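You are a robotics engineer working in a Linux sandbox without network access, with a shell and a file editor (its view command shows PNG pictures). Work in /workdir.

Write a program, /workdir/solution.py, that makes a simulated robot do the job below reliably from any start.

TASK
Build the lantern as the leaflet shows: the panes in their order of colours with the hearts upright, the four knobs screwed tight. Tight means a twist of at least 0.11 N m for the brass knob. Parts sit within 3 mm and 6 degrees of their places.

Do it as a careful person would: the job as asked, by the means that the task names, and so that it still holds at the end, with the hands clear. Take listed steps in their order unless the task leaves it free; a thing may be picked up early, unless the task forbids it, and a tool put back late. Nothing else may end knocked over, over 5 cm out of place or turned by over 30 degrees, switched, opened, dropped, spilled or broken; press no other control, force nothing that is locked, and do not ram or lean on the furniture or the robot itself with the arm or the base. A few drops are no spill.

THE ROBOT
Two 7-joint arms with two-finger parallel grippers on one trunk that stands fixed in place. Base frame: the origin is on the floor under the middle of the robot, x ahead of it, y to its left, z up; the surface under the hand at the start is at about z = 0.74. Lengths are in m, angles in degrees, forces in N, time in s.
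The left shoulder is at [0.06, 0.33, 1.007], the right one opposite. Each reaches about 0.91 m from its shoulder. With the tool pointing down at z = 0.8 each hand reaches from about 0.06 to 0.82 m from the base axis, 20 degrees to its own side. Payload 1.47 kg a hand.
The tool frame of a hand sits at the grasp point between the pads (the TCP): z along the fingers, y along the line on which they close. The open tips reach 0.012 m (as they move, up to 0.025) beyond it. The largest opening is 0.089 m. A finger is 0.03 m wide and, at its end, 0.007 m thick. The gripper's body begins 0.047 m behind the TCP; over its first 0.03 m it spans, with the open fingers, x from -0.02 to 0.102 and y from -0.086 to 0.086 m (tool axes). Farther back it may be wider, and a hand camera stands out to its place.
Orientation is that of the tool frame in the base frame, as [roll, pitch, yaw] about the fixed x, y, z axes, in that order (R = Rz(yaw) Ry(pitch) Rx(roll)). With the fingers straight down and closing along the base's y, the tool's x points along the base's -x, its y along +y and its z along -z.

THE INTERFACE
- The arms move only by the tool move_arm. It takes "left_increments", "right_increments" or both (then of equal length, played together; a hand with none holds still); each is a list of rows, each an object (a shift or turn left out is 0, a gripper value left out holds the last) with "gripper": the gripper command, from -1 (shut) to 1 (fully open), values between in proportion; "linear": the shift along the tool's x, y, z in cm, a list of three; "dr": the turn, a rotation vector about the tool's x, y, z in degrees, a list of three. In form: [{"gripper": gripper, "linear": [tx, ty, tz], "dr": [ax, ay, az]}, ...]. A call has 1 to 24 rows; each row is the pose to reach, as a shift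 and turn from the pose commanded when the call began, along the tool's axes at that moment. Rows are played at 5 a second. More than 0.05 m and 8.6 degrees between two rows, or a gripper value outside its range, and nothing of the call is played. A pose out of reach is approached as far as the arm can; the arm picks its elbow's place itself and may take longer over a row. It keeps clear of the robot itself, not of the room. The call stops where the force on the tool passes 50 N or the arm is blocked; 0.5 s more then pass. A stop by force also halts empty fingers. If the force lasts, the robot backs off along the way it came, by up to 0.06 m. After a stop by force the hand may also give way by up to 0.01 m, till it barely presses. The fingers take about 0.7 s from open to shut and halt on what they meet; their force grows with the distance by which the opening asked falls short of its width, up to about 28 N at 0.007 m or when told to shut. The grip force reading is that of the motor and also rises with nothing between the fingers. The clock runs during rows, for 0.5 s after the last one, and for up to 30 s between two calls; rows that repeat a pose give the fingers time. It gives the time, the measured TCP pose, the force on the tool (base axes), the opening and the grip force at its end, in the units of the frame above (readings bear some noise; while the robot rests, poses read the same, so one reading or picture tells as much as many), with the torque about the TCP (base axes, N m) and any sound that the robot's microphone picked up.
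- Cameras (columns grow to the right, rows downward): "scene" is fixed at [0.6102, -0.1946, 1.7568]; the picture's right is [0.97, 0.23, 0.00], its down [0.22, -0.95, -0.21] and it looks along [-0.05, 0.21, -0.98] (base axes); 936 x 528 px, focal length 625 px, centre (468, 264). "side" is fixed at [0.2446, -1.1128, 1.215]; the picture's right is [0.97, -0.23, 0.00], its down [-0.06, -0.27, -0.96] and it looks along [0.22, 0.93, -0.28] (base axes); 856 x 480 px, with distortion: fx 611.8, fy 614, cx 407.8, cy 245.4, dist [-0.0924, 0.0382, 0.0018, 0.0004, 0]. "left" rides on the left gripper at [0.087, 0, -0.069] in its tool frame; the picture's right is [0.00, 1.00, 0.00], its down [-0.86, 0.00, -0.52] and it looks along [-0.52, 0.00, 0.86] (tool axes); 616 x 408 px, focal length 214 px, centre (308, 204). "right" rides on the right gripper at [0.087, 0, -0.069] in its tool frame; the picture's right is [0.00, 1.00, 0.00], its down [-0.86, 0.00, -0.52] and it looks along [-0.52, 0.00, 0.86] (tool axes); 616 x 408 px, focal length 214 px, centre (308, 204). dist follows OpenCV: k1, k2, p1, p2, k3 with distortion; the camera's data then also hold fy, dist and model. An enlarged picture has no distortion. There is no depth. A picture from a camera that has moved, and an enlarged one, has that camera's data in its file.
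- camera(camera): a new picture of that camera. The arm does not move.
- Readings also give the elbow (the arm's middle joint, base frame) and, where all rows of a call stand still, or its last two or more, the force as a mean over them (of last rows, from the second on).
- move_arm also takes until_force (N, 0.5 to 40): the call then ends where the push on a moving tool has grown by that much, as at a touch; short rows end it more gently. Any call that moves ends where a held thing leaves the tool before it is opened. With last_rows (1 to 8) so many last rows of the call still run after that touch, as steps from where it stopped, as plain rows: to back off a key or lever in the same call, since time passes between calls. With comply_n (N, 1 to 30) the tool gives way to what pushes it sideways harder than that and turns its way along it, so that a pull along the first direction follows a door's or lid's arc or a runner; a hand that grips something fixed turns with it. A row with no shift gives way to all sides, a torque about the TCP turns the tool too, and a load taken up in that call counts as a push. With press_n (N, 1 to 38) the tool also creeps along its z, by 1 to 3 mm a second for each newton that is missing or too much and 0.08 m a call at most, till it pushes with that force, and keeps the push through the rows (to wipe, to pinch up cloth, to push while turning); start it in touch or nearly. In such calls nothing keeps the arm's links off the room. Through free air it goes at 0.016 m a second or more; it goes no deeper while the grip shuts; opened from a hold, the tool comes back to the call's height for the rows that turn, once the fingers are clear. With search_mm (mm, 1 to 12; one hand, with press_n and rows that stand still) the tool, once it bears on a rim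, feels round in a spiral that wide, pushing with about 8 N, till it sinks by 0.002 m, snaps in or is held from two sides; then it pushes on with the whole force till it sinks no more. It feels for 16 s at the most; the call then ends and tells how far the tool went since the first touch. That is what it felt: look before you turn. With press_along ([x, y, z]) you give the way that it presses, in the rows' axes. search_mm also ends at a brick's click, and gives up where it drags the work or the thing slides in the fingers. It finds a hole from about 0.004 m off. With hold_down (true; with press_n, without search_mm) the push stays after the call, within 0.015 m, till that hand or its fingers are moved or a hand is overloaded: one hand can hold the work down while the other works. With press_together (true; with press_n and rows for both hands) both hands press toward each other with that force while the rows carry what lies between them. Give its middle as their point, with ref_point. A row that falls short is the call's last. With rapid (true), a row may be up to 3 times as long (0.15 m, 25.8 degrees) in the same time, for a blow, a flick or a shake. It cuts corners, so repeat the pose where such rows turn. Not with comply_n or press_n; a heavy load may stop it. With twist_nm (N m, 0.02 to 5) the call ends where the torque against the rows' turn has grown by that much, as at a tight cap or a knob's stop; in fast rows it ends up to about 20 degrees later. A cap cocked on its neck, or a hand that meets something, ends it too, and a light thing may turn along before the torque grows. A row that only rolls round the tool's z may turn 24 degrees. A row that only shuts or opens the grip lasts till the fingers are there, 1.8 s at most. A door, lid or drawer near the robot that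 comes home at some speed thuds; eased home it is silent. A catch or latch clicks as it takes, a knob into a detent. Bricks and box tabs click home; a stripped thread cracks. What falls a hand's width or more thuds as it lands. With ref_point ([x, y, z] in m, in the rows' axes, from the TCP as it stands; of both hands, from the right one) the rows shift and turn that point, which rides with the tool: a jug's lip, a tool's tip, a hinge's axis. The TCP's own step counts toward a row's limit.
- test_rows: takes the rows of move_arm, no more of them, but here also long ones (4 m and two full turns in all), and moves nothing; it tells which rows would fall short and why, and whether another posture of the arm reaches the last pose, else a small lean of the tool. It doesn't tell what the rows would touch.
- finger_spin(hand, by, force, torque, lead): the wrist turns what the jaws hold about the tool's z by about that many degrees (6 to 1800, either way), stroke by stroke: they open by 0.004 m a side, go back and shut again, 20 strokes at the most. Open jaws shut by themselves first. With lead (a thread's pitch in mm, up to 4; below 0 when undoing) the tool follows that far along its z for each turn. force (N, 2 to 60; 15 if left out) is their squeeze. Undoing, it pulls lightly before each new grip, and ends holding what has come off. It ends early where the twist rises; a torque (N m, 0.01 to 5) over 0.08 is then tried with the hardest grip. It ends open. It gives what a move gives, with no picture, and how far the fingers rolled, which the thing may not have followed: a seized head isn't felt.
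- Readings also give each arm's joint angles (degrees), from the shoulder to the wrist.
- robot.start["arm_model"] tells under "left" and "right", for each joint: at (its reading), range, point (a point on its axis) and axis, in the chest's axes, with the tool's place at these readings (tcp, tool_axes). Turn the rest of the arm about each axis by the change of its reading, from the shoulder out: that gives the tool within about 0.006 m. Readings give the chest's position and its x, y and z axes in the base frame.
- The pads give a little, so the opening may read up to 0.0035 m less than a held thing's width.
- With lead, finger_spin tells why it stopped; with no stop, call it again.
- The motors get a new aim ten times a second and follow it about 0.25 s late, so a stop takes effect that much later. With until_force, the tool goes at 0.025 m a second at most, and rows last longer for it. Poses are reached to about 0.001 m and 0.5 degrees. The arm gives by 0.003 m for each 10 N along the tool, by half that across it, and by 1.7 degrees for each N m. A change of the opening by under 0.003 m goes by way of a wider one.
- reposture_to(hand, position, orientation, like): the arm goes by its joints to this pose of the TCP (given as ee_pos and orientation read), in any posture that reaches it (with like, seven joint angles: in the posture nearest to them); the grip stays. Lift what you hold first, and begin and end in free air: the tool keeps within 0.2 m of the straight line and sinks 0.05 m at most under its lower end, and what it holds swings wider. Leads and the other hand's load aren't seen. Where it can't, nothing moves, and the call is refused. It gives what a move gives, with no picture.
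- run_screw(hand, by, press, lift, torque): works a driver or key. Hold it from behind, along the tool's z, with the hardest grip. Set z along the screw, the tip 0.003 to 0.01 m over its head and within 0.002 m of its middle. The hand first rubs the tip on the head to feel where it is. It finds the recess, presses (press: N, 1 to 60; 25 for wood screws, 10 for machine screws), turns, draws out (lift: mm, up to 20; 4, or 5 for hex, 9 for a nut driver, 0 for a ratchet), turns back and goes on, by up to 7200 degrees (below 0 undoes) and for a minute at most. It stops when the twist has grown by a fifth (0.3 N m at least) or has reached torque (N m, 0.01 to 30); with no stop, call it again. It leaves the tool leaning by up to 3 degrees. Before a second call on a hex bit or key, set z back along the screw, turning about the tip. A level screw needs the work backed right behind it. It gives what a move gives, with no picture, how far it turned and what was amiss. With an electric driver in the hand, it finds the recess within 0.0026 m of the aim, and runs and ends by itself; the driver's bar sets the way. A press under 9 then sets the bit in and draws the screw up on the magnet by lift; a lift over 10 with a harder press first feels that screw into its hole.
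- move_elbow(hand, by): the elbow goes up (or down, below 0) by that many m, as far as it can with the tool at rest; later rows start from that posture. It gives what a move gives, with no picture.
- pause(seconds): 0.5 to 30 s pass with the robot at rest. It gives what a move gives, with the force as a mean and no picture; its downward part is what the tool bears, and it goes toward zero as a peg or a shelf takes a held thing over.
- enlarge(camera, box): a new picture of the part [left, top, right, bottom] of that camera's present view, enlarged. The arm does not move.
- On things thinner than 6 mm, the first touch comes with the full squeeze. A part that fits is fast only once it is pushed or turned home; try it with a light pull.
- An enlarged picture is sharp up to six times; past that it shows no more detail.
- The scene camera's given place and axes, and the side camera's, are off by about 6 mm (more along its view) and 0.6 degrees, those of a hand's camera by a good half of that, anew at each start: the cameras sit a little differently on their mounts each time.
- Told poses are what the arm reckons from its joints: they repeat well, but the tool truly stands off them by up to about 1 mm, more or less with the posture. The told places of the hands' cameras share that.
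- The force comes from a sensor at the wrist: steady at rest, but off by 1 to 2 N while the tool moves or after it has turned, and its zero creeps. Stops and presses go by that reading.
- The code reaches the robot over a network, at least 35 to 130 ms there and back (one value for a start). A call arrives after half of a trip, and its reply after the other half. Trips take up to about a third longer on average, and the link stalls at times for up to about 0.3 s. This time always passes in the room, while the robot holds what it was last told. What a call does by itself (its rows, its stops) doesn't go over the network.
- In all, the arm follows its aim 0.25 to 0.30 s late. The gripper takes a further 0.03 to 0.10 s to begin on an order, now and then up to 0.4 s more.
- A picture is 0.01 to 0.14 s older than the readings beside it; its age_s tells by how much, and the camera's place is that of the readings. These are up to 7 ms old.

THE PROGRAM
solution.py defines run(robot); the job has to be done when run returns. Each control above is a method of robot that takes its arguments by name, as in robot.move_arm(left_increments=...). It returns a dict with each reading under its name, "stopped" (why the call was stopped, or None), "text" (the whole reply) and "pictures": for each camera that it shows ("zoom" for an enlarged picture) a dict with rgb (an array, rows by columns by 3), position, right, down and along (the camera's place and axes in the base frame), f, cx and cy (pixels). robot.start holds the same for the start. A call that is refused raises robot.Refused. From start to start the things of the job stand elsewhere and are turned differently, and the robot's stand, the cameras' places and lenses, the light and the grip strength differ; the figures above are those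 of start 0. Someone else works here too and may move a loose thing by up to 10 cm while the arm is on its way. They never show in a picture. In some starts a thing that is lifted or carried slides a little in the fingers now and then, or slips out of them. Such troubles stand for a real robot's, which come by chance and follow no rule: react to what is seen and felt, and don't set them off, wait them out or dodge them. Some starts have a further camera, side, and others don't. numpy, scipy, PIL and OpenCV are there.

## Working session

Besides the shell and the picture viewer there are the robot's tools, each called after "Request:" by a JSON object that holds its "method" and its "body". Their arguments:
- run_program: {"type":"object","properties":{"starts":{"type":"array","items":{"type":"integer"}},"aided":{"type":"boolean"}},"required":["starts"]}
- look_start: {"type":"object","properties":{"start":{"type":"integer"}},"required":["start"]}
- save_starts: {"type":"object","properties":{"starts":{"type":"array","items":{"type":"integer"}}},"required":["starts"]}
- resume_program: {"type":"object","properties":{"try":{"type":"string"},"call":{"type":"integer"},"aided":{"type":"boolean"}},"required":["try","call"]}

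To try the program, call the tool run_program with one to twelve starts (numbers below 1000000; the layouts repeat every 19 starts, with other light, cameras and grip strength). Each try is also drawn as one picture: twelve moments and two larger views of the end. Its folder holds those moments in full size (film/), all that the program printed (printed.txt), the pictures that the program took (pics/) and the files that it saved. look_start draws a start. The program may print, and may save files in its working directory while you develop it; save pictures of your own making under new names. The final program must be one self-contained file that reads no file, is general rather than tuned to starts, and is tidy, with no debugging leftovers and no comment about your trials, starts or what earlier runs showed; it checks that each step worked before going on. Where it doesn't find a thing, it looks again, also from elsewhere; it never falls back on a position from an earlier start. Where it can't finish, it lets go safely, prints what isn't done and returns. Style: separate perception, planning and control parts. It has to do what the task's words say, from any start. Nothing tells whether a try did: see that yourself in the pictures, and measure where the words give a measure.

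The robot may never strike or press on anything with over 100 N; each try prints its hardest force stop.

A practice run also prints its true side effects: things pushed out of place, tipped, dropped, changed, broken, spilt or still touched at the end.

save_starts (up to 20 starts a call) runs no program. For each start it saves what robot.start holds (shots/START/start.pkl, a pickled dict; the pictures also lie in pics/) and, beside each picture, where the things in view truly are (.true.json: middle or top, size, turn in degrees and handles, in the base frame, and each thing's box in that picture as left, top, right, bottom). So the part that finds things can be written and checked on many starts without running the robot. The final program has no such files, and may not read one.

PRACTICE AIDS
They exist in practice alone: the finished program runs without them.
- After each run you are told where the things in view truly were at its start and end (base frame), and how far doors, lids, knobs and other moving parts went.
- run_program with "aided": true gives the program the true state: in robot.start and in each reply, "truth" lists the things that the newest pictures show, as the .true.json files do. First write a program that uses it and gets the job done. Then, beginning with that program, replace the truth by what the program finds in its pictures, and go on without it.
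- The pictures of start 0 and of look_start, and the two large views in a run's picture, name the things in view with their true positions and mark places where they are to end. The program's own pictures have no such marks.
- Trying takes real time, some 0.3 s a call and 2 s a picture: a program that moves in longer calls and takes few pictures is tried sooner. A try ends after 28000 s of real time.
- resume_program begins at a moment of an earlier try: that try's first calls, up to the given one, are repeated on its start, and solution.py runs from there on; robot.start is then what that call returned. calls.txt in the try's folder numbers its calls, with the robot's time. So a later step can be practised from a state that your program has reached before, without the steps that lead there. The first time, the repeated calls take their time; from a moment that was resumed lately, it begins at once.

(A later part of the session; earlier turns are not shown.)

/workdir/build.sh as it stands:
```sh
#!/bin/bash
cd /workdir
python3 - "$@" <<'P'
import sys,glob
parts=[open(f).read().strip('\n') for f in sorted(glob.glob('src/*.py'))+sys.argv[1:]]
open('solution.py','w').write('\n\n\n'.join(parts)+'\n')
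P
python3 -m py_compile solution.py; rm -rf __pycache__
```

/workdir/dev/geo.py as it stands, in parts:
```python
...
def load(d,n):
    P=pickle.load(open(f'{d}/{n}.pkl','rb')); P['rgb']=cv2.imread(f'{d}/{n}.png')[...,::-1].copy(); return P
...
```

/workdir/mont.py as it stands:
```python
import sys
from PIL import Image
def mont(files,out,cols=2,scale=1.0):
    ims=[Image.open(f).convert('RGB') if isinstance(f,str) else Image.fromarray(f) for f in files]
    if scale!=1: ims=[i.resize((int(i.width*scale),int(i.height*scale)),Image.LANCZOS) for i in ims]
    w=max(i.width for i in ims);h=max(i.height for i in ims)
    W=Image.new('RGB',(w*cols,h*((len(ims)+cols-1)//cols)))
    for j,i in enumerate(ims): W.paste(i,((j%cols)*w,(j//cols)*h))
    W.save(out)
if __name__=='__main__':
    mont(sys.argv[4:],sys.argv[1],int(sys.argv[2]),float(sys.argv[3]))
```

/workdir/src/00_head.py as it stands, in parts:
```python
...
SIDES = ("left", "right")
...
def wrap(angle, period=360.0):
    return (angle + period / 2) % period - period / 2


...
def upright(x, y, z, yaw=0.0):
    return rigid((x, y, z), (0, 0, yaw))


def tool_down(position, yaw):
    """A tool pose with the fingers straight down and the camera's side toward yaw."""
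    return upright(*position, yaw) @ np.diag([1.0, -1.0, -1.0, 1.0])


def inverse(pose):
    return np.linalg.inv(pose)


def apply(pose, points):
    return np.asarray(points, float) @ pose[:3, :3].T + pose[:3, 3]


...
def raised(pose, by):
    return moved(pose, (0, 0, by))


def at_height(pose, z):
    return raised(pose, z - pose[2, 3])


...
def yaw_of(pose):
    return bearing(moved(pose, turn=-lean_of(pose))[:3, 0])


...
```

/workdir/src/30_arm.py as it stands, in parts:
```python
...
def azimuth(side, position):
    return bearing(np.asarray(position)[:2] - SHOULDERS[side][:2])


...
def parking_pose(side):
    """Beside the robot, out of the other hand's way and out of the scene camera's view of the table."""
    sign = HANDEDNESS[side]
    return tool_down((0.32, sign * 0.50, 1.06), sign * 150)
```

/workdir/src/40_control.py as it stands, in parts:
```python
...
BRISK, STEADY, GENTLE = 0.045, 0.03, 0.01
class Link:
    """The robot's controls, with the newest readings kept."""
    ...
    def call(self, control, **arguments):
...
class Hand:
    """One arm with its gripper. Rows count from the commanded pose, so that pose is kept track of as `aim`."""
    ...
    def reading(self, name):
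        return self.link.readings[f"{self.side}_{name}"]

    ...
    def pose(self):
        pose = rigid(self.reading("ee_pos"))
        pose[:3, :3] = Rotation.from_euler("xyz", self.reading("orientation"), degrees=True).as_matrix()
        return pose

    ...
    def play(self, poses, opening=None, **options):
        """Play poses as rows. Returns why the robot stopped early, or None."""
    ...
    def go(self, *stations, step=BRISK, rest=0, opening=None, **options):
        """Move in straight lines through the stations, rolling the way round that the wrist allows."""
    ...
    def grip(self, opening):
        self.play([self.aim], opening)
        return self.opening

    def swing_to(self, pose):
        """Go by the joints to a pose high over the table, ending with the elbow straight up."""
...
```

View /workdir/start0/pics/000_scene.png

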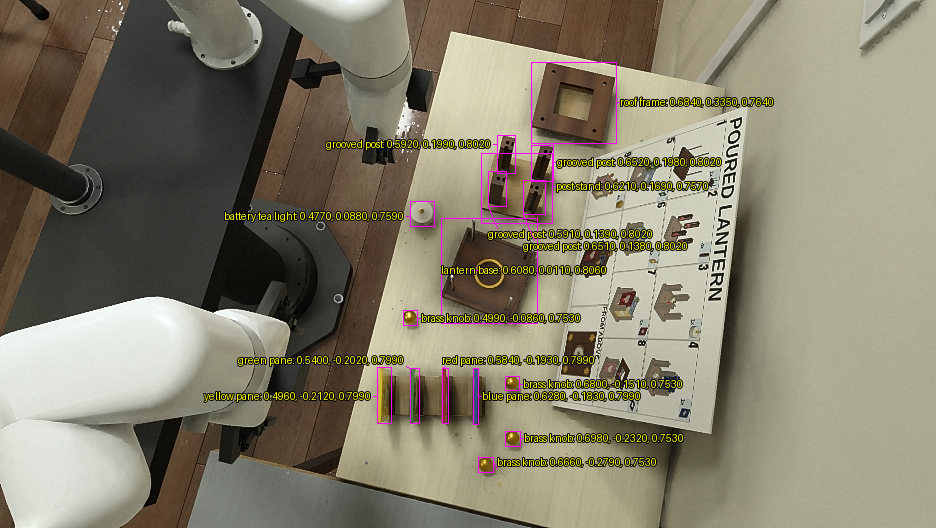

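```bash
cd /workdir && cat > /tmp/l.py <<'E'
import json,glob,numpy as np
for s in range(19):
    T={}
    for f in glob.glob(f'shots/{s}/pics/*.true.json'):
        d=json.load(open(f))
        d=d if isinstance(d,list) else d.get('things',d)
        for t in d: T[(t['name'],tuple(t.get('centre') or t.get('middle')))]=t
    def g(n): return [np.array(k[1][:2]) for k in T if n in k[0]]
    L,R=np.array([.06,.33]),np.array([.06,-.33]); n=np.linalg.norm
    b=g('lantern base')[0]; y=[t['yaw'] for k,t in T.items() if k[0]=='lantern base'][0]
    print(s,'base',b,y,'dL %.2f dR %.2f'%(n(b-L),n(b-R)),'post L %.2f'%max(n(p-L) for p in g('grooved')),'roof L %.2f'%n(g('roof frame')[0]-L),'pane R %.2f'%max(n(p-R) for p in g(' pane')),'knob R',np.round(sorted(n(p-R) for p in g('knob')),2),'tea',g('tea'))
E
python3 /tmp/l.py
```

```text
0 base [0.608 0.011] -8.0 dL 0.63 dR 0.65 post L 0.62 roof L 0.62 pane R 0.59 knob R [0.5  0.61 0.65 0.65] tea [array([0.477, 0.088])]
1 base [0.634 0.072] -100.0 dL 0.63 dR 0.70 post L 0.63 roof L 0.59 pane R 0.66 knob R [0.52 0.63 0.64 0.69] tea [array([0.518, 0.112])]
2 base [0.567 0.075] 112.0 dL 0.57 dR 0.65 post L 0.59 roof L 0.60 pane R 0.60 knob R [0.46 0.51 0.58 0.65] tea [array([0.48 , 0.202])]
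3 base [0.595 0.024] -90.0 dL 0.62 dR 0.64 post L 0.59 roof L 0.48 pane R 0.62 knob R [0.44 0.51 0.56 0.63] tea [array([0.458, 0.166])]
4 base [0.599 0.047] -82.0 dL 0.61 dR 0.66 post L 0.59 roof L 0.49 pane R 0.62 knob R [0.42 0.51 0.55 0.58] tea [array([0.454, 0.081])]
5 base [ 0.659 -0.027] -89.0 dL 0.70 dR 0.67 post L 0.65 roof L 0.62 pane R 0.66 knob R [0.46 0.49 0.56 0.66] tea [array([0.521, 0.184])]
6 base [0.636 0.036] 47.0 dL 0.65 dR 0.68 post L 0.65 roof L 0.56 pane R 0.60 knob R [0.54 0.56 0.61 0.63] tea [array([0.503, 0.26 ])]
7 base [0.607 0.076] -90.0 dL 0.60 dR 0.68 post L 0.47 roof L 0.45 pane R 0.60 knob R [0.5  0.54 0.58 0.69] tea [array([0.49 , 0.096])]
8 base [ 0.571 -0.08 ] 30.0 dL 0.66 dR 0.57 post L 0.56 roof L 0.47 pane R 0.54 knob R [0.44 0.45 0.48 0.62] tea [array([0.429, 0.107])]
9 base [0.557 0.078] -78.0 dL 0.56 dR 0.64 post L 0.53 roof L 0.48 pane R 0.57 knob R [0.48 0.5  0.59 0.62] tea [array([0.445, 0.188])]
10 base [0.525 0.054] -105.0 dL 0.54 dR 0.60 post L 0.59 roof L 0.56 pane R 0.59 knob R [0.42 0.49 0.5  0.69] tea [array([0.506, 0.212])]
11 base [ 0.669 -0.01 ] -49.0 dL 0.70 dR 0.69 post L 0.61 roof L 0.58 pane R 0.71 knob R [0.51 0.51 0.62 0.67] tea [array([ 0.545, -0.025])]
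12 base [0.637 0.191] -100.0 dL 0.59 dR 0.78 post L 0.62 roof L 0.59 pane R 0.65 knob R [0.51 0.53 0.59 0.69] tea [array([0.514, 0.223])]
13 base [0.54  0.044] -15.0 dL 0.56 dR 0.61 post L 0.49 roof L 0.59 pane R 0.62 knob R [0.39 0.52 0.64 0.64] tea [array([0.415, 0.008])]
14 base [0.589 0.049] -87.0 dL 0.60 dR 0.65 post L 0.57 roof L 0.59 pane R 0.61 knob R [0.38 0.46 0.54 0.57] tea [array([ 0.441, -0.008])]
15 base [0.599 0.034] -92.0 dL 0.61 dR 0.65 post L 0.52 roof L 0.53 pane R 0.57 knob R [0.43 0.5  0.52 0.54] tea [array([0.521, 0.159])]
16 base [ 0.531 -0.042] -108.0 dL 0.60 dR 0.55 post L 0.61 roof L 0.43 pane R 0.57 knob R [0.45 0.48 0.67 0.69] tea [array([0.707, 0.216])]
17 base [ 0.511 -0.054] -143.0 dL 0.59 dR 0.53 post L 0.61 roof L 0.46 pane R 0.61 knob R [0.39 0.41 0.43 0.62] tea [array([0.44 , 0.128])]
18 base [0.635 0.083] -73.0 dL 0.63 dR 0.71 post L 0.62 roof L 0.55 pane R 0.69 knob R [0.52 0.61 0.72 0.79] tea [array([0.52 , 0.115])]
```

```bash
cd /workdir && cat > dev/alib.py <<'E'
import pickle, time
np.set_printoptions(precision=1,suppress=True,linewidth=200)
class X:
    def __init__(s,robot):
        s.link=Link(robot); s.H={k:Hand(s.link,k) for k in SIDES}; s.out={}; s.truth=robot.start.get('truth')
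    def look(s):
        s.truth=s.link.call('camera',camera='scene')['truth']
    def pic(s,cam,name,box=None):
        r=s.link.call('camera',camera=cam) if box is None else s.link.call('enlarge',camera=cam,box=[int(b) for b in box])
        P=dict(r['pictures'][cam if box is None else 'zoom']); cv2.imwrite(name+'.png',P.pop('rgb')[...,::-1]); P['cam']=cam; P['box']=box; P['truth']=r.get('truth')
        if cam in s.H: P['tool']=s.H[cam].pose; P['opening']=s.H[cam].opening
        s.out[name]=P; pickle.dump(s.out,open('out.pkl','wb'))
    def zoom(s,side,name,at,rad):
        q=np.array([[0,1,0],[-.856,0,-.517],[-.517,0,.856]])@(apply(inverse(s.H[side].pose),at)-[.087,0,-.069]); u,v=308+214*q[0]/q[2],204+214*q[1]/q[2]; r=214*rad/q[2]
        s.pic(side,name,[max(0,u-r*1.51),max(0,v-r),min(616,u+r*1.51),min(408,v+r)])
    def th(s,n): return [upright(*t['centre'][:2],t['foot_top_z'][0],t['yaw']) for t in s.truth if t['name']==n]
    def show(s,*ns):
        for t in s.truth:
            if any(n in t['name'] for n in ns): print('   ',t['name'],t['centre'],t['yaw'],t['tilt'],t['foot_top_z'])
    def say(s,side,tag,st=None):
        h=s.H[side]; print('%5.0f'%s.link.readings['time'],tag,(st or '')[:70],h.pose[:3,3]*1000,'F',h.force,'w %.1f'%(h.opening*1000),'j3 %.0f j7 %.0f'%(h.reading('joint angles')[2],h.roll))
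    def yaws(s,side,src,dst,per,off=0):
        def cost(k):
            a=wrap(yaw_of(src)+off+k-azimuth(side,src[:3,3])); b=wrap(yaw_of(dst)+off+k-azimuth(side,dst[:3,3]))
            return sum(1000*(abs(r)>165) for r in(a,b))+sum(max(0,100-abs(wrap(yaw_of(p)+off+k))) for p in(src,dst))+abs(a-b)*.2
        k=min(np.arange(0,360,per),key=cost); return off+k,cost(k)
    def pick(s,side,src,grasp,op,z):
        h=s.H[side]; T=src@grasp
        h.go(at_height(h.aim,max(h.aim[2,3],.93)),at_height(T,.93),opening=op); h.go(raised(T,.04),rest=1); s.say(side,'down',h.go(T,step=GENTLE,rest=2))
        h.grip(0); s.say(side,'grip'); h.go(raised(T,.03),step=GENTLE); s.say(side,'lift',h.go(at_height(T,z),step=STEADY))
def grasp_at(x,y,z,yaw): return tool_down((x,y,z),yaw)
E
cat > dev/a1.py <<'E'
def run(robot):
    x=X(robot); L,R=x.H['left'],x.H['right']
    for s in SIDES: x.H[s].swing_to(parking_pose(s))
    x.look(); B=x.th('lantern base')[0]; B=upright(*B[:3,3],wrap(yaw_of(B),90)); T0=x.truth
    posts=x.th('grooved post'); tea=x.th('battery tea light')[0]; roof=x.th('roof frame')[0]; knobs=x.th('brass knob'); panes={c:x.th(c+' pane')[0] for c in PANES}
    def insert(side,tag,T,entry,op):
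        h=x.H[side]; top=raised(T,entry)
        h.go(at_height(T,h.aim[2,3]),step=STEADY); h.go(raised(top,.006),step=GENTLE,rest=3); x.say(side,tag+' over')
        x.zoom(side,tag+'_over',apply(h.pose,(0,0,.07)),.075); x.pic(side,tag+'_overfull')
        st=h.go(raised(top,-.006),step=.002,until_force=3); x.say(side,tag+' enter',st)
        if st:
            r=h.play([h.aim]*3,press_n=6,search_mm=3); x.say(side,tag+' search',r); print(x.link.readings['text'][:300])
        st=h.go(raised(h.aim,T[2,3]-h.aim[2,3]-.004),step=.005,until_force=5); x.say(side,tag+' seat',st)
        h.go(raised(h.aim,.0005)); h.grip(op); h.go(at_height(h.aim,.925),rest=2); x.zoom(side,tag+'_after',apply(B,(0,0,.1)),.09)
    for k,(cx,cy,yaw) in enumerate([(1,1,180),(1,-1,90),(-1,-1,0),(-1,1,-90)]):
        dst=B@upright(cx*.045,cy*.045,.018,yaw)
        i=min(range(len(posts)),key=lambda i:x.yaws('left',posts[i],dst,90)[1]); src=posts.pop(i); G=grasp_at(0,0,.09,x.yaws('left',src,dst,90)[0])
        x.pick('left',src,G,.04,.98); insert('left',f'post{k}',dst@G,.115,.04)
    dst=B@upright(0,0,.018); tea=upright(*tea[:3,3],yaw_of(B)); G=grasp_at(0,0,.031,x.yaws('left',tea,dst,90)[0])
    x.pick('left',tea,G,.06,.925); insert('left','tea',dst@G,.006,.052)
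    L.swing_to(parking_pose('left')); x.look(); x.show('post','tea','base')
    for c,(cx,cy,yaw) in zip(PANES,[(1,0,90),(0,1,0),(0,-1,0),(-1,0,90)]):
        src=panes[c]; dst=min([B@upright(cx*.045,cy*.045,.018,yaw+a) for a in(0,180)],key=lambda d:x.yaws('right',src,d,180)[1]); G=grasp_at(0,0,.091,x.yaws('right',src,dst,180)[0])
        x.pick('right',src,G,.025,.98); insert('right',c,dst@G,.1,.025)
    R.swing_to(parking_pose('right')); x.look(); x.show('post','pane','base')
E
./build.sh dev/alib.py dev/a1.py
```

```text
(no output)
```

Request:
{"method": "run_program", "body": {"starts": [17,13,10], "aided": true}}

```text
start 17: the program ran to its end; ended at 359 s after 161 calls; force stops 0; side effects: none; picture: runs/007_start17/film.png
truly, at the start (base frame, m): lantern base middle [0.511, -0.054, 0.806], turned -143.0 degrees; grooved post middle [0.553, 0.129, 0.802], turned -92.0 degrees; grooved post middle [0.551, 0.069, 0.802], turned -2.0 degrees; grooved post middle [0.613, 0.127, 0.802], turned -92.0 degrees; grooved post middle [0.611, 0.067, 0.802], turned 178.0 degrees; red pane middle [0.606, -0.197, 0.799], turned -82.0 degrees; yellow pane middle [0.517, -0.21, 0.799], turned -82.0 degrees; blue pane middle [0.651, -0.191, 0.799], turned -82.0 degrees; green pane middle [0.562, -0.204, 0.799], turned -82.0 degrees; battery tea light middle [0.44, 0.128, 0.759], turned -50.0 degrees; roof frame middle [0.517, 0.294, 0.764], turned -81.0 degrees; brass knob middle [0.678, -0.275, 0.753], turned 126.0 degrees; brass knob middle [0.491, -0.288, 0.753], turned 127.0 degrees; brass knob middle [0.449, -0.263, 0.753], turned -85.0 degrees; brass knob middle [0.474, -0.345, 0.753], turned 23.0 degrees; pane rack middle [0.584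, -0.201, 0.754], turned -82.0 degrees
truly, at the end (base frame, m): lantern base middle [0.509, -0.045, 0.806], turned -138.0 degrees; grooved post middle [0.572, -0.048, 0.808], turned 132.0 degrees; grooved post middle [0.506, -0.109, 0.808], turned 46.0 degrees; grooved post middle [0.445, -0.041, 0.808], turned -48.0 degrees; grooved post middle [0.512, 0.018, 0.808], turned -131.0 degrees; red pane middle [0.462, -0.077, 0.884], turned -53.0 degrees; yellow pane middle [0.614, -0.106, 0.742], turned -51.0 degrees; blue pane middle [0.542, -0.015, 0.807], turned -48.0 degrees; green pane middle [0.486, -0.056, 0.787], turned 153.0 degrees; battery tea light middle [0.51, -0.046, 0.777], turned -44.0 degrees; roof frame middle [0.517, 0.294, 0.764], turned -81.0 degrees; brass knob middle [0.678, -0.275, 0.753], turned 126.0 degrees; brass knob middle [0.491, -0.288, 0.753], turned 127.0 degrees; brass knob middle [0.449, -0.263, 0.753], turned -85.0 degrees; brass knob middle [0.474, -0.345, 0.753], turned 23.0 degrees; roof rest middle [0.517, 0.294, 0.75], turned -81.0 degrees
 [-0.6  0.   0.7] w 5.0 j3 21 j7 -2
  282 down  [ 516.1 -209.8  839.9] F [-0.1 -0.3 -0.4] w 24.8 j3 14 j7 81
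  283 grip  [ 516.3 -209.8  839.9] F [ 0.7  0.2 -0.2] w 5.0 j3 14 j7 81
  286 lift  [ 515.4 -210.4  979.8] F [ 0.1  0.3 -1.1] w 5.0 j3 14 j7 83
  291 yellow over  [538.2 -90.3 954.4] F [ 0.5 -1.2 -0.3] w 5.0 j3 17 j7 7
  293 yellow enter stopped in row 7 (right hand): the force on the tool changed by as muc [537.9 -90.4 947.9] F [ 0.7 -0.5  0.3] w 5.0 j3 17 j7 7
  310 yellow search  [539.6 -91.4 947.6] F [0.  1.1 5.5] w 5.0 j3 17 j7 8
time: 310.5
left_ee_pos: [0.3201, 0.5005, 1.0605]
left_orientation: [179.9, 0.1, 149.8]
left_wrist_force: [-0.6, 0.1, 0.0]
left_mean force: [-0.47, 0.2, 0.11]
left_wrist_torque: [-0.03, -0.09, 0.0]
left_grip_width: 0.0521
left_finger_force: 0.3
left_joint angles: [-34.4, -33.0, 0.8, 131.6, 0.5, 81.3
  312 yellow seat stopped in row 4 (right hand): the force on the tool changed by as muc [540.1 -91.4 947.6] F [-0.1  0.3  0.7] w 5.0 j3 17 j7 10
  321 down  [ 607.7 -197.2  841.6] F [0.2 0.  0. ] w 24.8 j3 18 j7 78
  322 grip  [ 607.6 -197.2  841.6] F [ 0.5 -0.5 -0.1] w 5.0 j3 18 j7 78
  326 lift  [ 606.6 -197.1  980.4] F [ 0.3 -0.1 -0.4] w 5.0 j3 20 j7 80
  330 red over  [475.1 -81.3 955.3] F [ 0.2 -0.2 -0.3] w 5.0 j3 28 j7 95
  332 red enter stopped in row 7 (right hand): the force on the tool changed by as muc [475.2 -81.3 949.2] F [0.  0.1 0.2] w 5.0 j3 28 j7 94
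  350 red search  [473.8 -81.2 948.7] F [ 0.4 -0.6  5.5] w 5.0 j3 28 j7 93
time: 349.6
left_ee_pos: [0.3201, 0.5004, 1.0605]
left_orientation: [179.9, 0.1, 149.8]
left_wrist_force: [-0.2, -0.1, -0.2]
left_mean force: [-0.26, 0.09, -0.03]
left_wrist_torque: [-0.01, -0.03, 0.0]
left_grip_width: 0.0521
left_finger_force: 0.0
left_joint angles: [-34.4, -33.0, 0.8, 131.6, 0.5, 
  351 red seat stopped in row 3 (right hand): the force on the tool changed by as muc [473.7 -81.  948.8] F [-0.3  0.1  1.5] w 5.0 j3 28 j7 94
    lantern base [0.509, -0.045, 0.806] -138.0 0 [0.74, 0.873]
    grooved post [0.572, -0.048, 0.808] 132.0 0 [0.758, 0.858]
    grooved post [0.506, -0.109, 0.808] 46.0 0 [0.758, 0.858]
    grooved post [0.445, -0.041, 0.808] -48.0 0 [0.758, 0.858]
    grooved post [0.512, 0.018, 0.808] -131.0 0 [0.758, 0.858]
    red pane [0.462, -0.077, 0.884] -53.0 46 [0.822, 0.946]
    yellow pane [0.614, -0.106, 0.742] -51.0 90 [0.74, 0.745]
    blue pane [0.542, -0.015, 0.807] -48.0 0 [0.758, 0.857]
    green pane [0.486, -0.056, 0.787] 153.0 88 [0.758, 0.816]

start 13: the program ran to its end; ended at 347 s after 163 calls; force stops 0; side effects: none; picture: runs/007_start13/film.png
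truly, at the start (base frame, m): lantern base middle [0.54, 0.044, 0.806], turned -15.0 degrees; grooved post middle [0.481, 0.25, 0.802], turned -101.0 degrees; grooved post middle [0.469, 0.192, 0.802], turned -11.0 degrees; grooved post middle [0.54, 0.239, 0.802], turned -101.0 degrees; grooved post middle [0.528, 0.18, 0.802], turned 169.0 degrees; red pane middle [0.596, -0.102, 0.799], turned -90.0 degrees; yellow pane middle [0.506, -0.102, 0.799], turned -90.0 degrees; blue pane middle [0.641, -0.103, 0.799], turned -90.0 degrees; green pane middle [0.551, -0.102, 0.799], turned -90.0 degrees; battery tea light middle [0.415, 0.008, 0.759], turned 174.0 degrees; roof frame middle [0.651, 0.388, 0.764], turned -69.0 degrees; brass knob middle [0.691, -0.236, 0.753], turned -62.0 degrees; brass knob middle [0.573, -0.249, 0.753], turned 75.0 degrees; brass knob middle [0.686, -0.182, 0.753], turned 62.0 degrees; brass knob middle [0.426, -0.185, 0.753], turned -127.0 degrees; post stand middle [0.504, 0.215, 0.757], turned -101.0 degrees
truly, at the end (base frame, m): lantern base middle [0.538, 0.046, 0.806], turned -15.0 degrees; grooved post middle [0.505, 0.102, 0.808], turned -105.0 degrees; grooved post middle [0.482, 0.014, 0.808], turned -15.0 degrees; grooved post middle [0.569, -0.009, 0.808], turned 75.0 degrees; grooved post middle [0.594, 0.079, 0.808], turned 165.0 degrees; red pane middle [0.494, 0.059, 0.848], turned -105.0 degrees; yellow pane middle [0.526, 0.002, 0.808], turned -15.0 degrees; blue pane middle [0.533, 0.06, 0.788], turned -65.0 degrees; green pane middle [0.549, 0.091, 0.83], turned -15.0 degrees; battery tea light middle [0.536, 0.04, 0.781], turned 171.0 degrees; roof frame middle [0.651, 0.388, 0.764], turned -69.0 degrees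; brass knob middle [0.691, -0.236, 0.753], turned -62.0 degrees; brass knob middle [0.573, -0.249, 0.753], turned 75.0 degrees; brass knob middle [0.686, -0.182, 0.753], turned 62.0 degrees; brass knob middle [0.426, -0.185, 0.753], turned -127.0 degrees
.1] w 24.7 j3 59 j7 41
  273 grip  [ 506.2 -102.   840.6] F [-0.2 -0.3  0.2] w 4.7 j3 59 j7 41
  276 lift  [ 506.1 -101.6  980.2] F [ 0.3  0.1 -0.6] w 4.7 j3 73 j7 50
  282 yellow over  [528.8   1.1 954.5] F [-0.2  0.3 -0.5] w 4.7 j3 71 j7 105
  284 yellow enter stopped in row 7 (right hand): the force on the tool changed by as muc [528.5   0.3 948.3] F [0.1 0.  0.3] w 4.7 j3 71 j7 105
  298 yellow search  [525.2   2.7 870.6] F [ 0.5 -0.2 -0.1] w 4.7 j3 65 j7 103
time: 298.1
left_ee_pos: [0.3202, 0.4998, 1.0599]
left_orientation: [179.8, 0.0, 150.0]
left_wrist_force: [-0.5, -0.1, -0.5]
left_mean force: [-0.56, 0.27, -0.39]
left_wrist_torque: [0.04, -0.09, 0.0]
left_grip_width: 0.0515
left_finger_force: 0.0
left_joint angles: [-34.5, -33.2, 1.1, 131.7, 0.5, 8
  300 yellow seat stopped in row 8 (right hand): the force on the tool changed by as muc [525.4   2.6 848.6] F [ 0.  -0.5  0.4] w 4.7 j3 63 j7 102
  316 down  [ 595.9 -102.1  840.8] F [ 0.5 -0.4 -0.1] w 24.7 j3 21 j7 -121
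  317 grip  [ 596.  -101.9  841.2] F [ 0.5 -0.1  0.6] w 4.7 j3 21 j7 -121
  320 lift  [ 595.8 -101.8  980. ] F [ 0.4 -0.3 -0.5] w 4.7 j3 22 j7 -118
  325 red over  [496.8  56.  954.4] F [ 0.1 -0.4  0. ] w 4.7 j3 25 j7 -154
  327 red enter stopped in row 7 (right hand): the force on the tool changed by as muc [497.1  56.8 949. ] F [ 0.1 -0.1  0.1] w 4.7 j3 25 j7 -154
  339 red search stopped in row 3 (right hand): it sank and bears again, or is held fro [495.9  60.1 892.3] F [-0.4  0.2 -0.2] w 4.7 j3 23 j7 -154
time: 339.1
left_ee_pos: [0.3202, 0.4998, 1.0599]
left_orientation: [179.8, 0.0, 150.0]
left_wrist_force: [-0.3, 0.6, -0.3]
left_mean force: [-0.63, 0.47, -0.41]
left_wrist_torque: [-0.06, -0.06, 0.0]
left_grip_width: 0.0515
left_finger_force: 0.1
left_joint angles: [-34.5, -33.2, 1.1, 131.7, 0.5, 8
  340 red seat stopped in row 4 (right hand): the force on the tool changed by as muc [495.7  60.3 889.7] F [-0.2 -0.1 -0.3] w 4.7 j3 23 j7 -154
    lantern base [0.538, 0.046, 0.806] -15.0 0 [0.74, 0.873]
    grooved post [0.505, 0.102, 0.808] -105.0 0 [0.758, 0.858]
    grooved post [0.482, 0.014, 0.808] -15.0 0 [0.758, 0.858]
    grooved post [0.569, -0.009, 0.808] 75.0 0 [0.758, 0.858]
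    grooved post [0.594, 0.079, 0.808] 165.0 0 [0.758, 0.858]
    red pane [0.494, 0.059, 0.848] -105.0 1 [0.798, 0.899]
    yellow pane [0.526, 0.002, 0.808] -15.0 0 [0.758, 0.857]
    blue pane [0.533, 0.06, 0.788] -65.0 84 [0.76, 0.815]
    green pane [0.549, 0.091, 0.83] -15.0 2 [0.779, 0.881]

start 10: the program ran to its end; ended at 360 s after 163 calls; force stops 0; side effects: none; picture: runs/007_start10/film.png
truly, at the start (base frame, m): lantern base middle [0.525, 0.054, 0.806], turned -105.0 degrees; grooved post middle [0.578, 0.235, 0.802], turned -94.0 degrees; grooved post middle [0.574, 0.176, 0.802], turned -4.0 degrees; grooved post middle [0.637, 0.231, 0.802], turned -94.0 degrees; grooved post middle [0.633, 0.171, 0.802], turned 176.0 degrees; red pane middle [0.579, -0.15, 0.799], turned -91.0 degrees; yellow pane middle [0.489, -0.149, 0.799], turned -91.0 degrees; blue pane middle [0.624, -0.15, 0.799], turned -91.0 degrees; green pane middle [0.534, -0.149, 0.799], turned -91.0 degrees; battery tea light middle [0.506, 0.212, 0.759], turned 152.0 degrees; roof frame middle [0.619, 0.408, 0.764], turned -97.0 degrees; brass knob middle [0.648, 0.022, 0.753], turned -115.0 degrees; brass knob middle [0.48, -0.07, 0.753], turned -3.0 degrees; brass knob middle [0.552, -0.238, 0.753], turned -54.0 degrees; brass knob middle [0.42, -0.116, 0.753], turned -95.0 degrees; pane rack middle [0.557, -0.149, 0.754], turned -91.0 degrees
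truly, at the end (base frame, m): lantern base middle [0.523, 0.059, 0.806], turned -105.0 degrees; grooved post middle [0.491, 0.115, 0.808], turned 164.0 degrees; grooved post middle [0.467, 0.027, 0.808], turned -15.0 degrees; grooved post middle [0.555, 0.004, 0.808], turned 75.0 degrees; grooved post middle [0.579, 0.092, 0.808], turned 165.0 degrees; red pane middle [0.532, 0.044, 0.791], turned -60.0 degrees; yellow pane middle [0.539, -0.059, 0.754], turned 45.0 degrees; blue pane middle [0.629, -0.019, 0.756], turned 27.0 degrees; green pane middle [0.531, 0.045, 0.785], turned -59.0 degrees; battery tea light middle [0.521, 0.062, 0.779], turned 162.0 degrees; roof frame middle [0.619, 0.408, 0.764], turned -97.0 degrees; brass knob middle [0.649, 0.022, 0.753], turned -114.0 degrees; brass knob middle [0.479, -0.071, 0.753], turned -4.0 degrees; brass knob middle [0.552, -0.238, 0.753], turned -54.0 degrees; brass knob middle [0.42, -0.116, 0.753], turned -95.0 degrees; roof rest middle [0.619, 0.408, 0.75], turned -97.0 degrees
8] w 4.8 j3 58 j7 104
  281 down  [ 486.2 -148.4  841.2] F [ 1.1  0.  -0.2] w 24.8 j3 58 j7 51
  282 grip  [ 486.1 -148.4  841.2] F [ 0.4  0.3 -0.2] w 4.8 j3 58 j7 51
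  285 lift  [ 487.5 -148.7  980.4] F [ 0.9 -0.2 -1.1] w 4.8 j3 63 j7 68
  290 yellow over  [512.6  10.6 955. ] F [ 0.2  0.3 -0.3] w 4.8 j3 65 j7 107
  292 yellow enter stopped in row 6 (right hand): the force on the tool changed by as muc [512.6  11.4 949.1] F [0.2 0.3 0.1] w 4.8 j3 65 j7 107
  309 yellow search  [512.5  13.2 948.6] F [-0.7 -0.6  4.9] w 4.8 j3 63 j7 108
time: 309.3
left_ee_pos: [0.3198, 0.4996, 1.0599]
left_orientation: [179.8, -0.1, 150.0]
left_wrist_force: [0.3, 0.2, 0.0]
left_mean force: [0.17, 0.18, -0.18]
left_wrist_torque: [-0.03, 0.05, 0.01]
left_grip_width: 0.0519
left_finger_force: 0.1
left_joint angles: [-34.0, -33.2, 0.8, 131.7, 0.2, 81.
  310 yellow seat stopped in row 3 (right hand): the force on the tool changed by as muc [512.9  13.4 948.6] F [-0.1  0.1  1.5] w 4.8 j3 63 j7 107
  325 down  [ 577.2 -150.5  840. ] F [ 0.6 -0.3 -0.3] w 24.8 j3 18 j7 -117
  326 grip  [ 577.2 -150.5  840.1] F [ 0.6 -0.3 -0.5] w 4.8 j3 18 j7 -117
  330 lift  [ 578.  -150.3  978.9] F [ 0.5 -0.3 -1.4] w 4.8 j3 19 j7 -114
  334 red over  [481.9  66.2 955.3] F [ 0.4  0.1 -0.7] w 4.8 j3 26 j7 -155
  336 red enter stopped in row 7 (right hand): the force on the tool changed by as muc [482.4  66.3 947.9] F [0.  0.  0.5] w 4.8 j3 26 j7 -156
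  354 red search  [480.3  66.2 947.7] F [ 1.5 -1.2  6.3] w 4.8 j3 24 j7 -154
time: 353.5
left_ee_pos: [0.3198, 0.4996, 1.0599]
left_orientation: [179.8, -0.1, 150.0]
left_wrist_force: [0.3, 0.1, 0.1]
left_mean force: [0.25, 0.24, -0.1]
left_wrist_torque: [-0.02, 0.06, 0.01]
left_grip_width: 0.0519
left_finger_force: 0.1
left_joint angles: [-34.0, -33.2, 0.8, 131.7, 0.2, 81.3
  355 red seat stopped in row 4 (right hand): the force on the tool changed by as muc [479.5  67.2 947.7] F [-0.2  0.   0.4] w 4.8 j3 24 j7 -155
    lantern base [0.523, 0.059, 0.806] -105.0 0 [0.74, 0.873]
    grooved post [0.491, 0.115, 0.808] 164.0 0 [0.758, 0.858]
    grooved post [0.467, 0.027, 0.808] -15.0 0 [0.758, 0.858]
    grooved post [0.555, 0.004, 0.808] 75.0 0 [0.758, 0.858]
    grooved post [0.579, 0.092, 0.808] 165.0 0 [0.758, 0.858]
    red pane [0.532, 0.044, 0.791] -60.0 90 [0.766, 0.815]
    yellow pane [0.539, -0.059, 0.754] 45.0 84 [0.74, 0.767]
    blue pane [0.629, -0.019, 0.756] 27.0 90 [0.74, 0.772]
    green pane [0.531, 0.045, 0.785] -59.0 90 [0.761, 0.81]
```

```bash
cd /workdir && for s in 17 13 10; do echo == $s; grep -E "enter|search|seat" runs/007_start$s/printed.txt | sed -e 's/stopped in row \([0-9]*\) ([a-z]* hand): the force on the tool changed by as muc/F-stop \1/' | head -15 | cut -c1-150; grep -A6 -m1 "lantern base" runs/007_start$s/printed.txt | head -6; done; python3 mont.py v/a.png 3 1 runs/007_start13/{post0_over,post3_over,post3_after,tea_over,blue_over,yellow_over}.png
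```

```text
== 17
   36 post0 enter  [520.4   8.6 957.5] F [ 0.1 -0.2 -0.3] w 20.1 j3 13 j7 -105
   42 post0 seat F-stop 24 [520.1   8.8 850.5] F [-0.1 -0.2  0.2] w 20.1 j3 10 j7 -104
   68 post1 enter  [574.1 -63.1 956.6] F [ 0.1 -0.1 -0.2] w 20.1 j3 -18 j7 159
   74 post1 seat F-stop 24 [574.5 -63.5 853.3] F [ 0.1 -0.2  0.3] w 20.1 j3 -17 j7 158
  102 post2 enter  [ 502.4 -117.2  956.6] F [ 0.  -0.2 -0.1] w 20.1 j3 27 j7 -89
  108 post2 seat  [ 502.2 -117.8  848.3] F [-1.5  0.9  5.7] w 20.1 j3 25 j7 -87
  129 post3 enter  [448.4 -45.7 956.8] F [-0.2 -0.2 -0.3] w 20.1 j3 34 j7 -92
  135 post3 seat F-stop 24 [448.  -45.  849.9] F [-0.3  0.2  0.5] w 20.1 j3 31 j7 -88
  159 tea enter F-stop 7h [511.4 -54.3 792.7] F [-0.7 -0.4 -0.3] w 37.3 j3 26 j7 -89
  177 tea search  [509.1 -52.5 788.7] F [ 0.6 -0.5  4.1] w 37.3 j3 26 j7 -89
  178 tea seat F-stop 1h [508.2 -51.9 788.9] F [-0.2  0.2  0.5] w 37.3 j3 26 j7 -88
  210 blue enter F-stop 7 [546.7 -26.9 949.3] F [-0.1  0.2  0.6] w 5.0 j3 24 j7 89
  228 blue search  [544.2 -23.9 944.4] F [ 0.3 -0.2 -0.9] w 5.0 j3 24 j7 88
  233 blue seat stopped in row 22 (right hand): the force on the tool changed by as mu [544.1 -23.7 849.7] F [-0.1  0.2  0.4] w 5.0 j3 22 j7 87
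  253 green enter F-stop 5 [484.5 -18.  950.8] F [-0.3 -0.4  0.3] w 5.0 j3 21 j7 -3
    lantern base [0.509, -0.052, 0.806] -145.0 0 [0.74, 0.873]
    grooved post [0.572, -0.062, 0.808] 125.0 0 [0.758, 0.858]
    grooved post [0.499, -0.114, 0.808] 36.0 0 [0.758, 0.858]
    grooved post [0.446, -0.041, 0.808] -55.0 0 [0.758, 0.858]
    grooved post [0.52, 0.011, 0.808] -144.0 0 [0.758, 0.858]
    battery tea light [0.508, -0.052, 0.777] -49.0 0 [0.758, 0.796]
== 13
   35 post0 enter  [594.6  74.6 957.4] F [ 0.4 -0.2 -0.7] w 20.0 j3 4 j7 -78
   41 post0 seat  [595.2  74.9 849. ] F [-1.6  0.7  6.5] w 20.0 j3 4 j7 -78
   70 post1 enter  [571.6 -11.7 957.2] F [0.1 0.7 0.1] w 20.0 j3 6 j7 -69
   76 post1 seat F-stop 24 [572.2 -11.3 850.9] F [0.3 0.3 0.1] w 20.0 j3 4 j7 -69
   96 post2 enter  [484.6  12.2 956.9] F [ 0.2  0.  -0.6] w 20.0 j3 10 j7 -66
  102 post2 seat F-stop 24 [484.9  12.1 848.4] F [-0.1 -0.3  0.3] w 20.0 j3 7 j7 -66
  122 post3 enter  [508.5  98.7 957.4] F [-0.5 -0.1  0. ] w 20.0 j3 6 j7 -78
  129 post3 seat  [508.7  99.  847.6] F [-2.1  1.   5.8] w 20.0 j3 6 j7 -76
  155 tea enter F-stop 8h [540.1  43.9 789.1] F [0.1 0.4 0.4] w 36.9 j3 12 j7 -158
  172 tea search  [536.6  44.2 789. ] F [ 3.1 -1.2  3.1] w 36.9 j3 14 j7 -156
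  173 tea seat F-stop 1h [536.6  44.4 789.1] F [ 1.7 -0.5  0.3] w 36.9 j3 14 j7 -156
  202 blue enter F-stop 8 [583.8  32.6 949.1] F [-0.1 -0.2  0.4] w 4.7 j3 27 j7 -148
  220 blue search  [583.2  34.  948.9] F [ 0.2 -2.3  6. ] w 4.7 j3 25 j7 -146
  221 blue seat F-stop 4 [582.3  34.4 948.9] F [ 0.  -1.9  1.2] w 4.7 j3 24 j7 -147
  247 green enter F-stop 7 [551.6  88.3 949.4] F [0.  0.  0.8] w 4.7 j3 64 j7 103
    lantern base [0.536, 0.044, 0.806] -17.0 0 [0.74, 0.873]
    grooved post [0.507, 0.101, 0.808] -107.0 0 [0.758, 0.858]
    grooved post [0.481, 0.014, 0.808] -16.0 0 [0.758, 0.858]
    grooved post [0.566, -0.012, 0.808] 74.0 0 [0.758, 0.858]
    grooved post [0.593, 0.074, 0.808] 163.0 0 [0.758, 0.858]
    battery tea light [0.535, 0.045, 0.777] 175.0 0 [0.758, 0.796]
== 10
   34 post0 enter  [579.8  86.2 956.8] F [ 0.3  0.  -0.3] w 20.0 j3 21 j7 -75
   38 post0 seat F-stop 16 [580.5  85.6 893.5] F [-0.1  0.   0.4] w 4.3 j3 20 j7 -74
   64 post1 enter F-stop 5h [557.9  -1.3 965.6] F [ 0.  -0.3  0.7] w 20.0 j3 22 j7 -65
   76 post1 search  [559.9   2.3 885.5] F [-0.1 -0.2 -0.1] w 20.0 j3 21 j7 -64
   79 post1 seat F-stop 10 [559.8   1.7 853.6] F [-0.1  0.1  0.5] w 20.0 j3 20 j7 -64
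   98 post2 enter F-stop 6h [469.7  21.9 962.9] F [ 0.3 -0.1  0.2] w 20.0 j3 26 j7 -65
  116 post2 search  [468.   21.1 882.9] F [ 0.1  0.  -0.3] w 20.0 j3 25 j7 -62
  119 post2 seat F-stop 10 [467.9  21.7 851. ] F [-0.2  0.4  0.8] w 20.0 j3 24 j7 -61
  138 post3 enter  [493.3 108.8 957.2] F [ 0.6 -0.4  0. ] w 20.0 j3 22 j7 -77
  144 post3 seat F-stop 24 [493.2 108.8 850.9] F [ 0.8 -0.3  0.2] w 20.0 j3 21 j7 -73
  164 tea enter F-stop 4h [522.8  53.2 809.5] F [ 0.4 -0.5  1.2] w 9.2 j3 18 j7 -66
  181 tea search  [523.9  54.2 804.5] F [-3.7  2.4  6.8] w 9.2 j3 18 j7 -66
  182 tea seat F-stop 3h [523.7  54.1 804.4] F [-2.5  1.   3.6] w 9.2 j3 18 j7 -66
  210 blue enter F-stop 7 [568.8  42.8 948.9] F [ 0.3 -0.4  0.2] w 4.8 j3 26 j7 -150
  227 blue search  [566.7  44.5 948.4] F [-0.2 -1.8  5.4] w 4.8 j3 24 j7 -150
    lantern base [0.522, 0.058, 0.806] -105.0 0 [0.74, 0.873]
    grooved post [0.49, 0.113, 0.811] -178.0 0 [0.761, 0.861]
    grooved post [0.467, 0.026, 0.808] -13.0 0 [0.758, 0.858]
    grooved post [0.554, 0.003, 0.808] 76.0 0 [0.758, 0.858]
    grooved post [0.577, 0.089, 0.808] 165.0 0 [0.758, 0.858]
    battery tea light [0.524, 0.058, 0.777] 161.0 0 [0.758, 0.796]
```

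View /workdir/v/a.png

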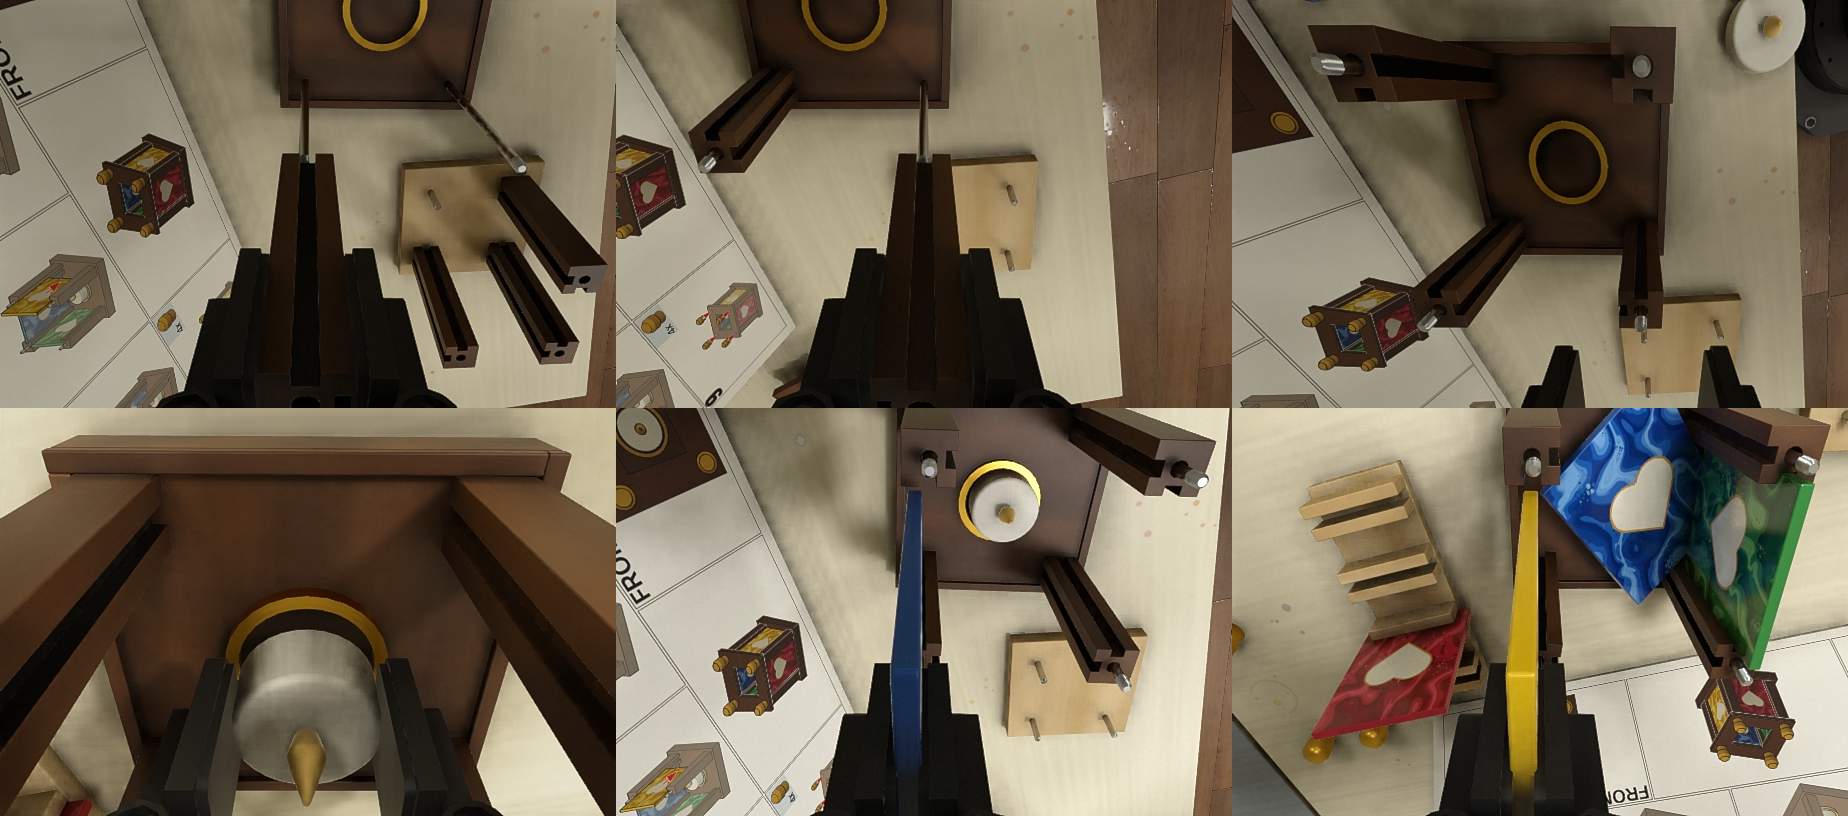

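```bash
cd /workdir && grep -vE "^(left|time|right)" runs/007_start10/printed.txt | sed -n '1,8p;26,36p' | cut -c1-170; sed -n '1,20p' runs/007_start10/calls.txt | cut -c1-260;  python3 mont.py v/a.png 3 1 runs/007_start10/{post0_over,post0_after,post1_over,tea_over,tea_after,blue_over}.png
```

```text
   24 down  [632.9 170.6 841.3] F [-0.2 -0.4  0.3] w 40.0 j3 14 j7 -72
   25 grip  [633.  170.8 841.6] F [ 0.1 -0.2  0.5] w 20.0 j3 15 j7 -72
   28 lift  [632.9 171.4 979.1] F [ 0.  -0.2 -0.3] w 20.0 j3 16 j7 -75
   31 post0 over  [579.6  85.8 968.6] F [-0.2 -0.3 -0.1] w 20.0 j3 21 j7 -75
   34 post0 enter  [579.8  86.2 956.8] F [ 0.3  0.  -0.3] w 20.0 j3 21 j7 -75
   38 post0 seat stopped in row 16 (left hand): the force on the tool changed by as muc [580.5  85.6 893.5] F [-0.1  0.   0.4] w 4.3 j3 20 j7 -74
   51 down  [637.2 231.2 841.8] F [-0.1  0.   0. ] w 40.0 j3 -10 j7 91
   52 grip  [637.2 231.2 841.9] F [-0.1  0.   0. ] w 20.0 j3 -10 j7 91
  144 post3 seat stopped in row 24 (left hand): the force on the tool changed by as muc [493.2 108.8 850.9] F [ 0.8 -0.3  0.2] w 20.0 j3 21 j7 -73
  153 down  [511.4 208.2 788.2] F [-10.3   1.8  33.4] w 60.1 j3 18 j7 -93
  154 grip  [511.7 208.1 788.2] F [-8.1  1.2 32. ] w 9.2 j3 18 j7 -93
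  157 lift  [504.4 203.2 908. ] F [ 0.1  0.  -0.3] w 9.2 j3 14 j7 -82
  163 tea over  [522.8  52.4 809.5] F [-10.3   3.2  17.8] w 9.2 j3 18 j7 -66
  164 tea enter stopped in row 4 (left hand): the force on the tool changed by as much [522.8  53.2 809.5] F [ 0.4 -0.5  1.2] w 9.2 j3 18 j7 -66
  181 tea search  [523.9  54.2 804.5] F [-3.7  2.4  6.8] w 9.2 j3 18 j7 -66
  182 tea seat stopped in row 3 (left hand): the force on the tool changed by as much [523.7  54.1 804.4] F [-2.5  1.   3.6] w 9.2 j3 18 j7 -66
    lantern base [0.522, 0.058, 0.806] -105.0 0 [0.74, 0.873]
    grooved post [0.49, 0.113, 0.811] -178.0 0 [0.761, 0.861]
    grooved post [0.467, 0.026, 0.808] -13.0 0 [0.758, 0.858]
1 6.1 s reposture_to
2 11.9 s reposture_to
3 11.9 s camera
4 17.7 s move_arm
5 20.3 s move_arm
6 21.5 s move_arm
7 23.6 s move_arm
8 24.8 s move_arm
9 26.3 s move_arm
10 28.1 s move_arm
11 29.9 s move_arm
12 31.4 s move_arm
13 31.5 s enlarge
14 31.5 s camera
15 33.7 s move_arm
16 37.5 s move_arm
17 38.3 s move_arm
18 39.5 s move_arm
19 40.6 s move_arm
20 40.7 s enlarge
```

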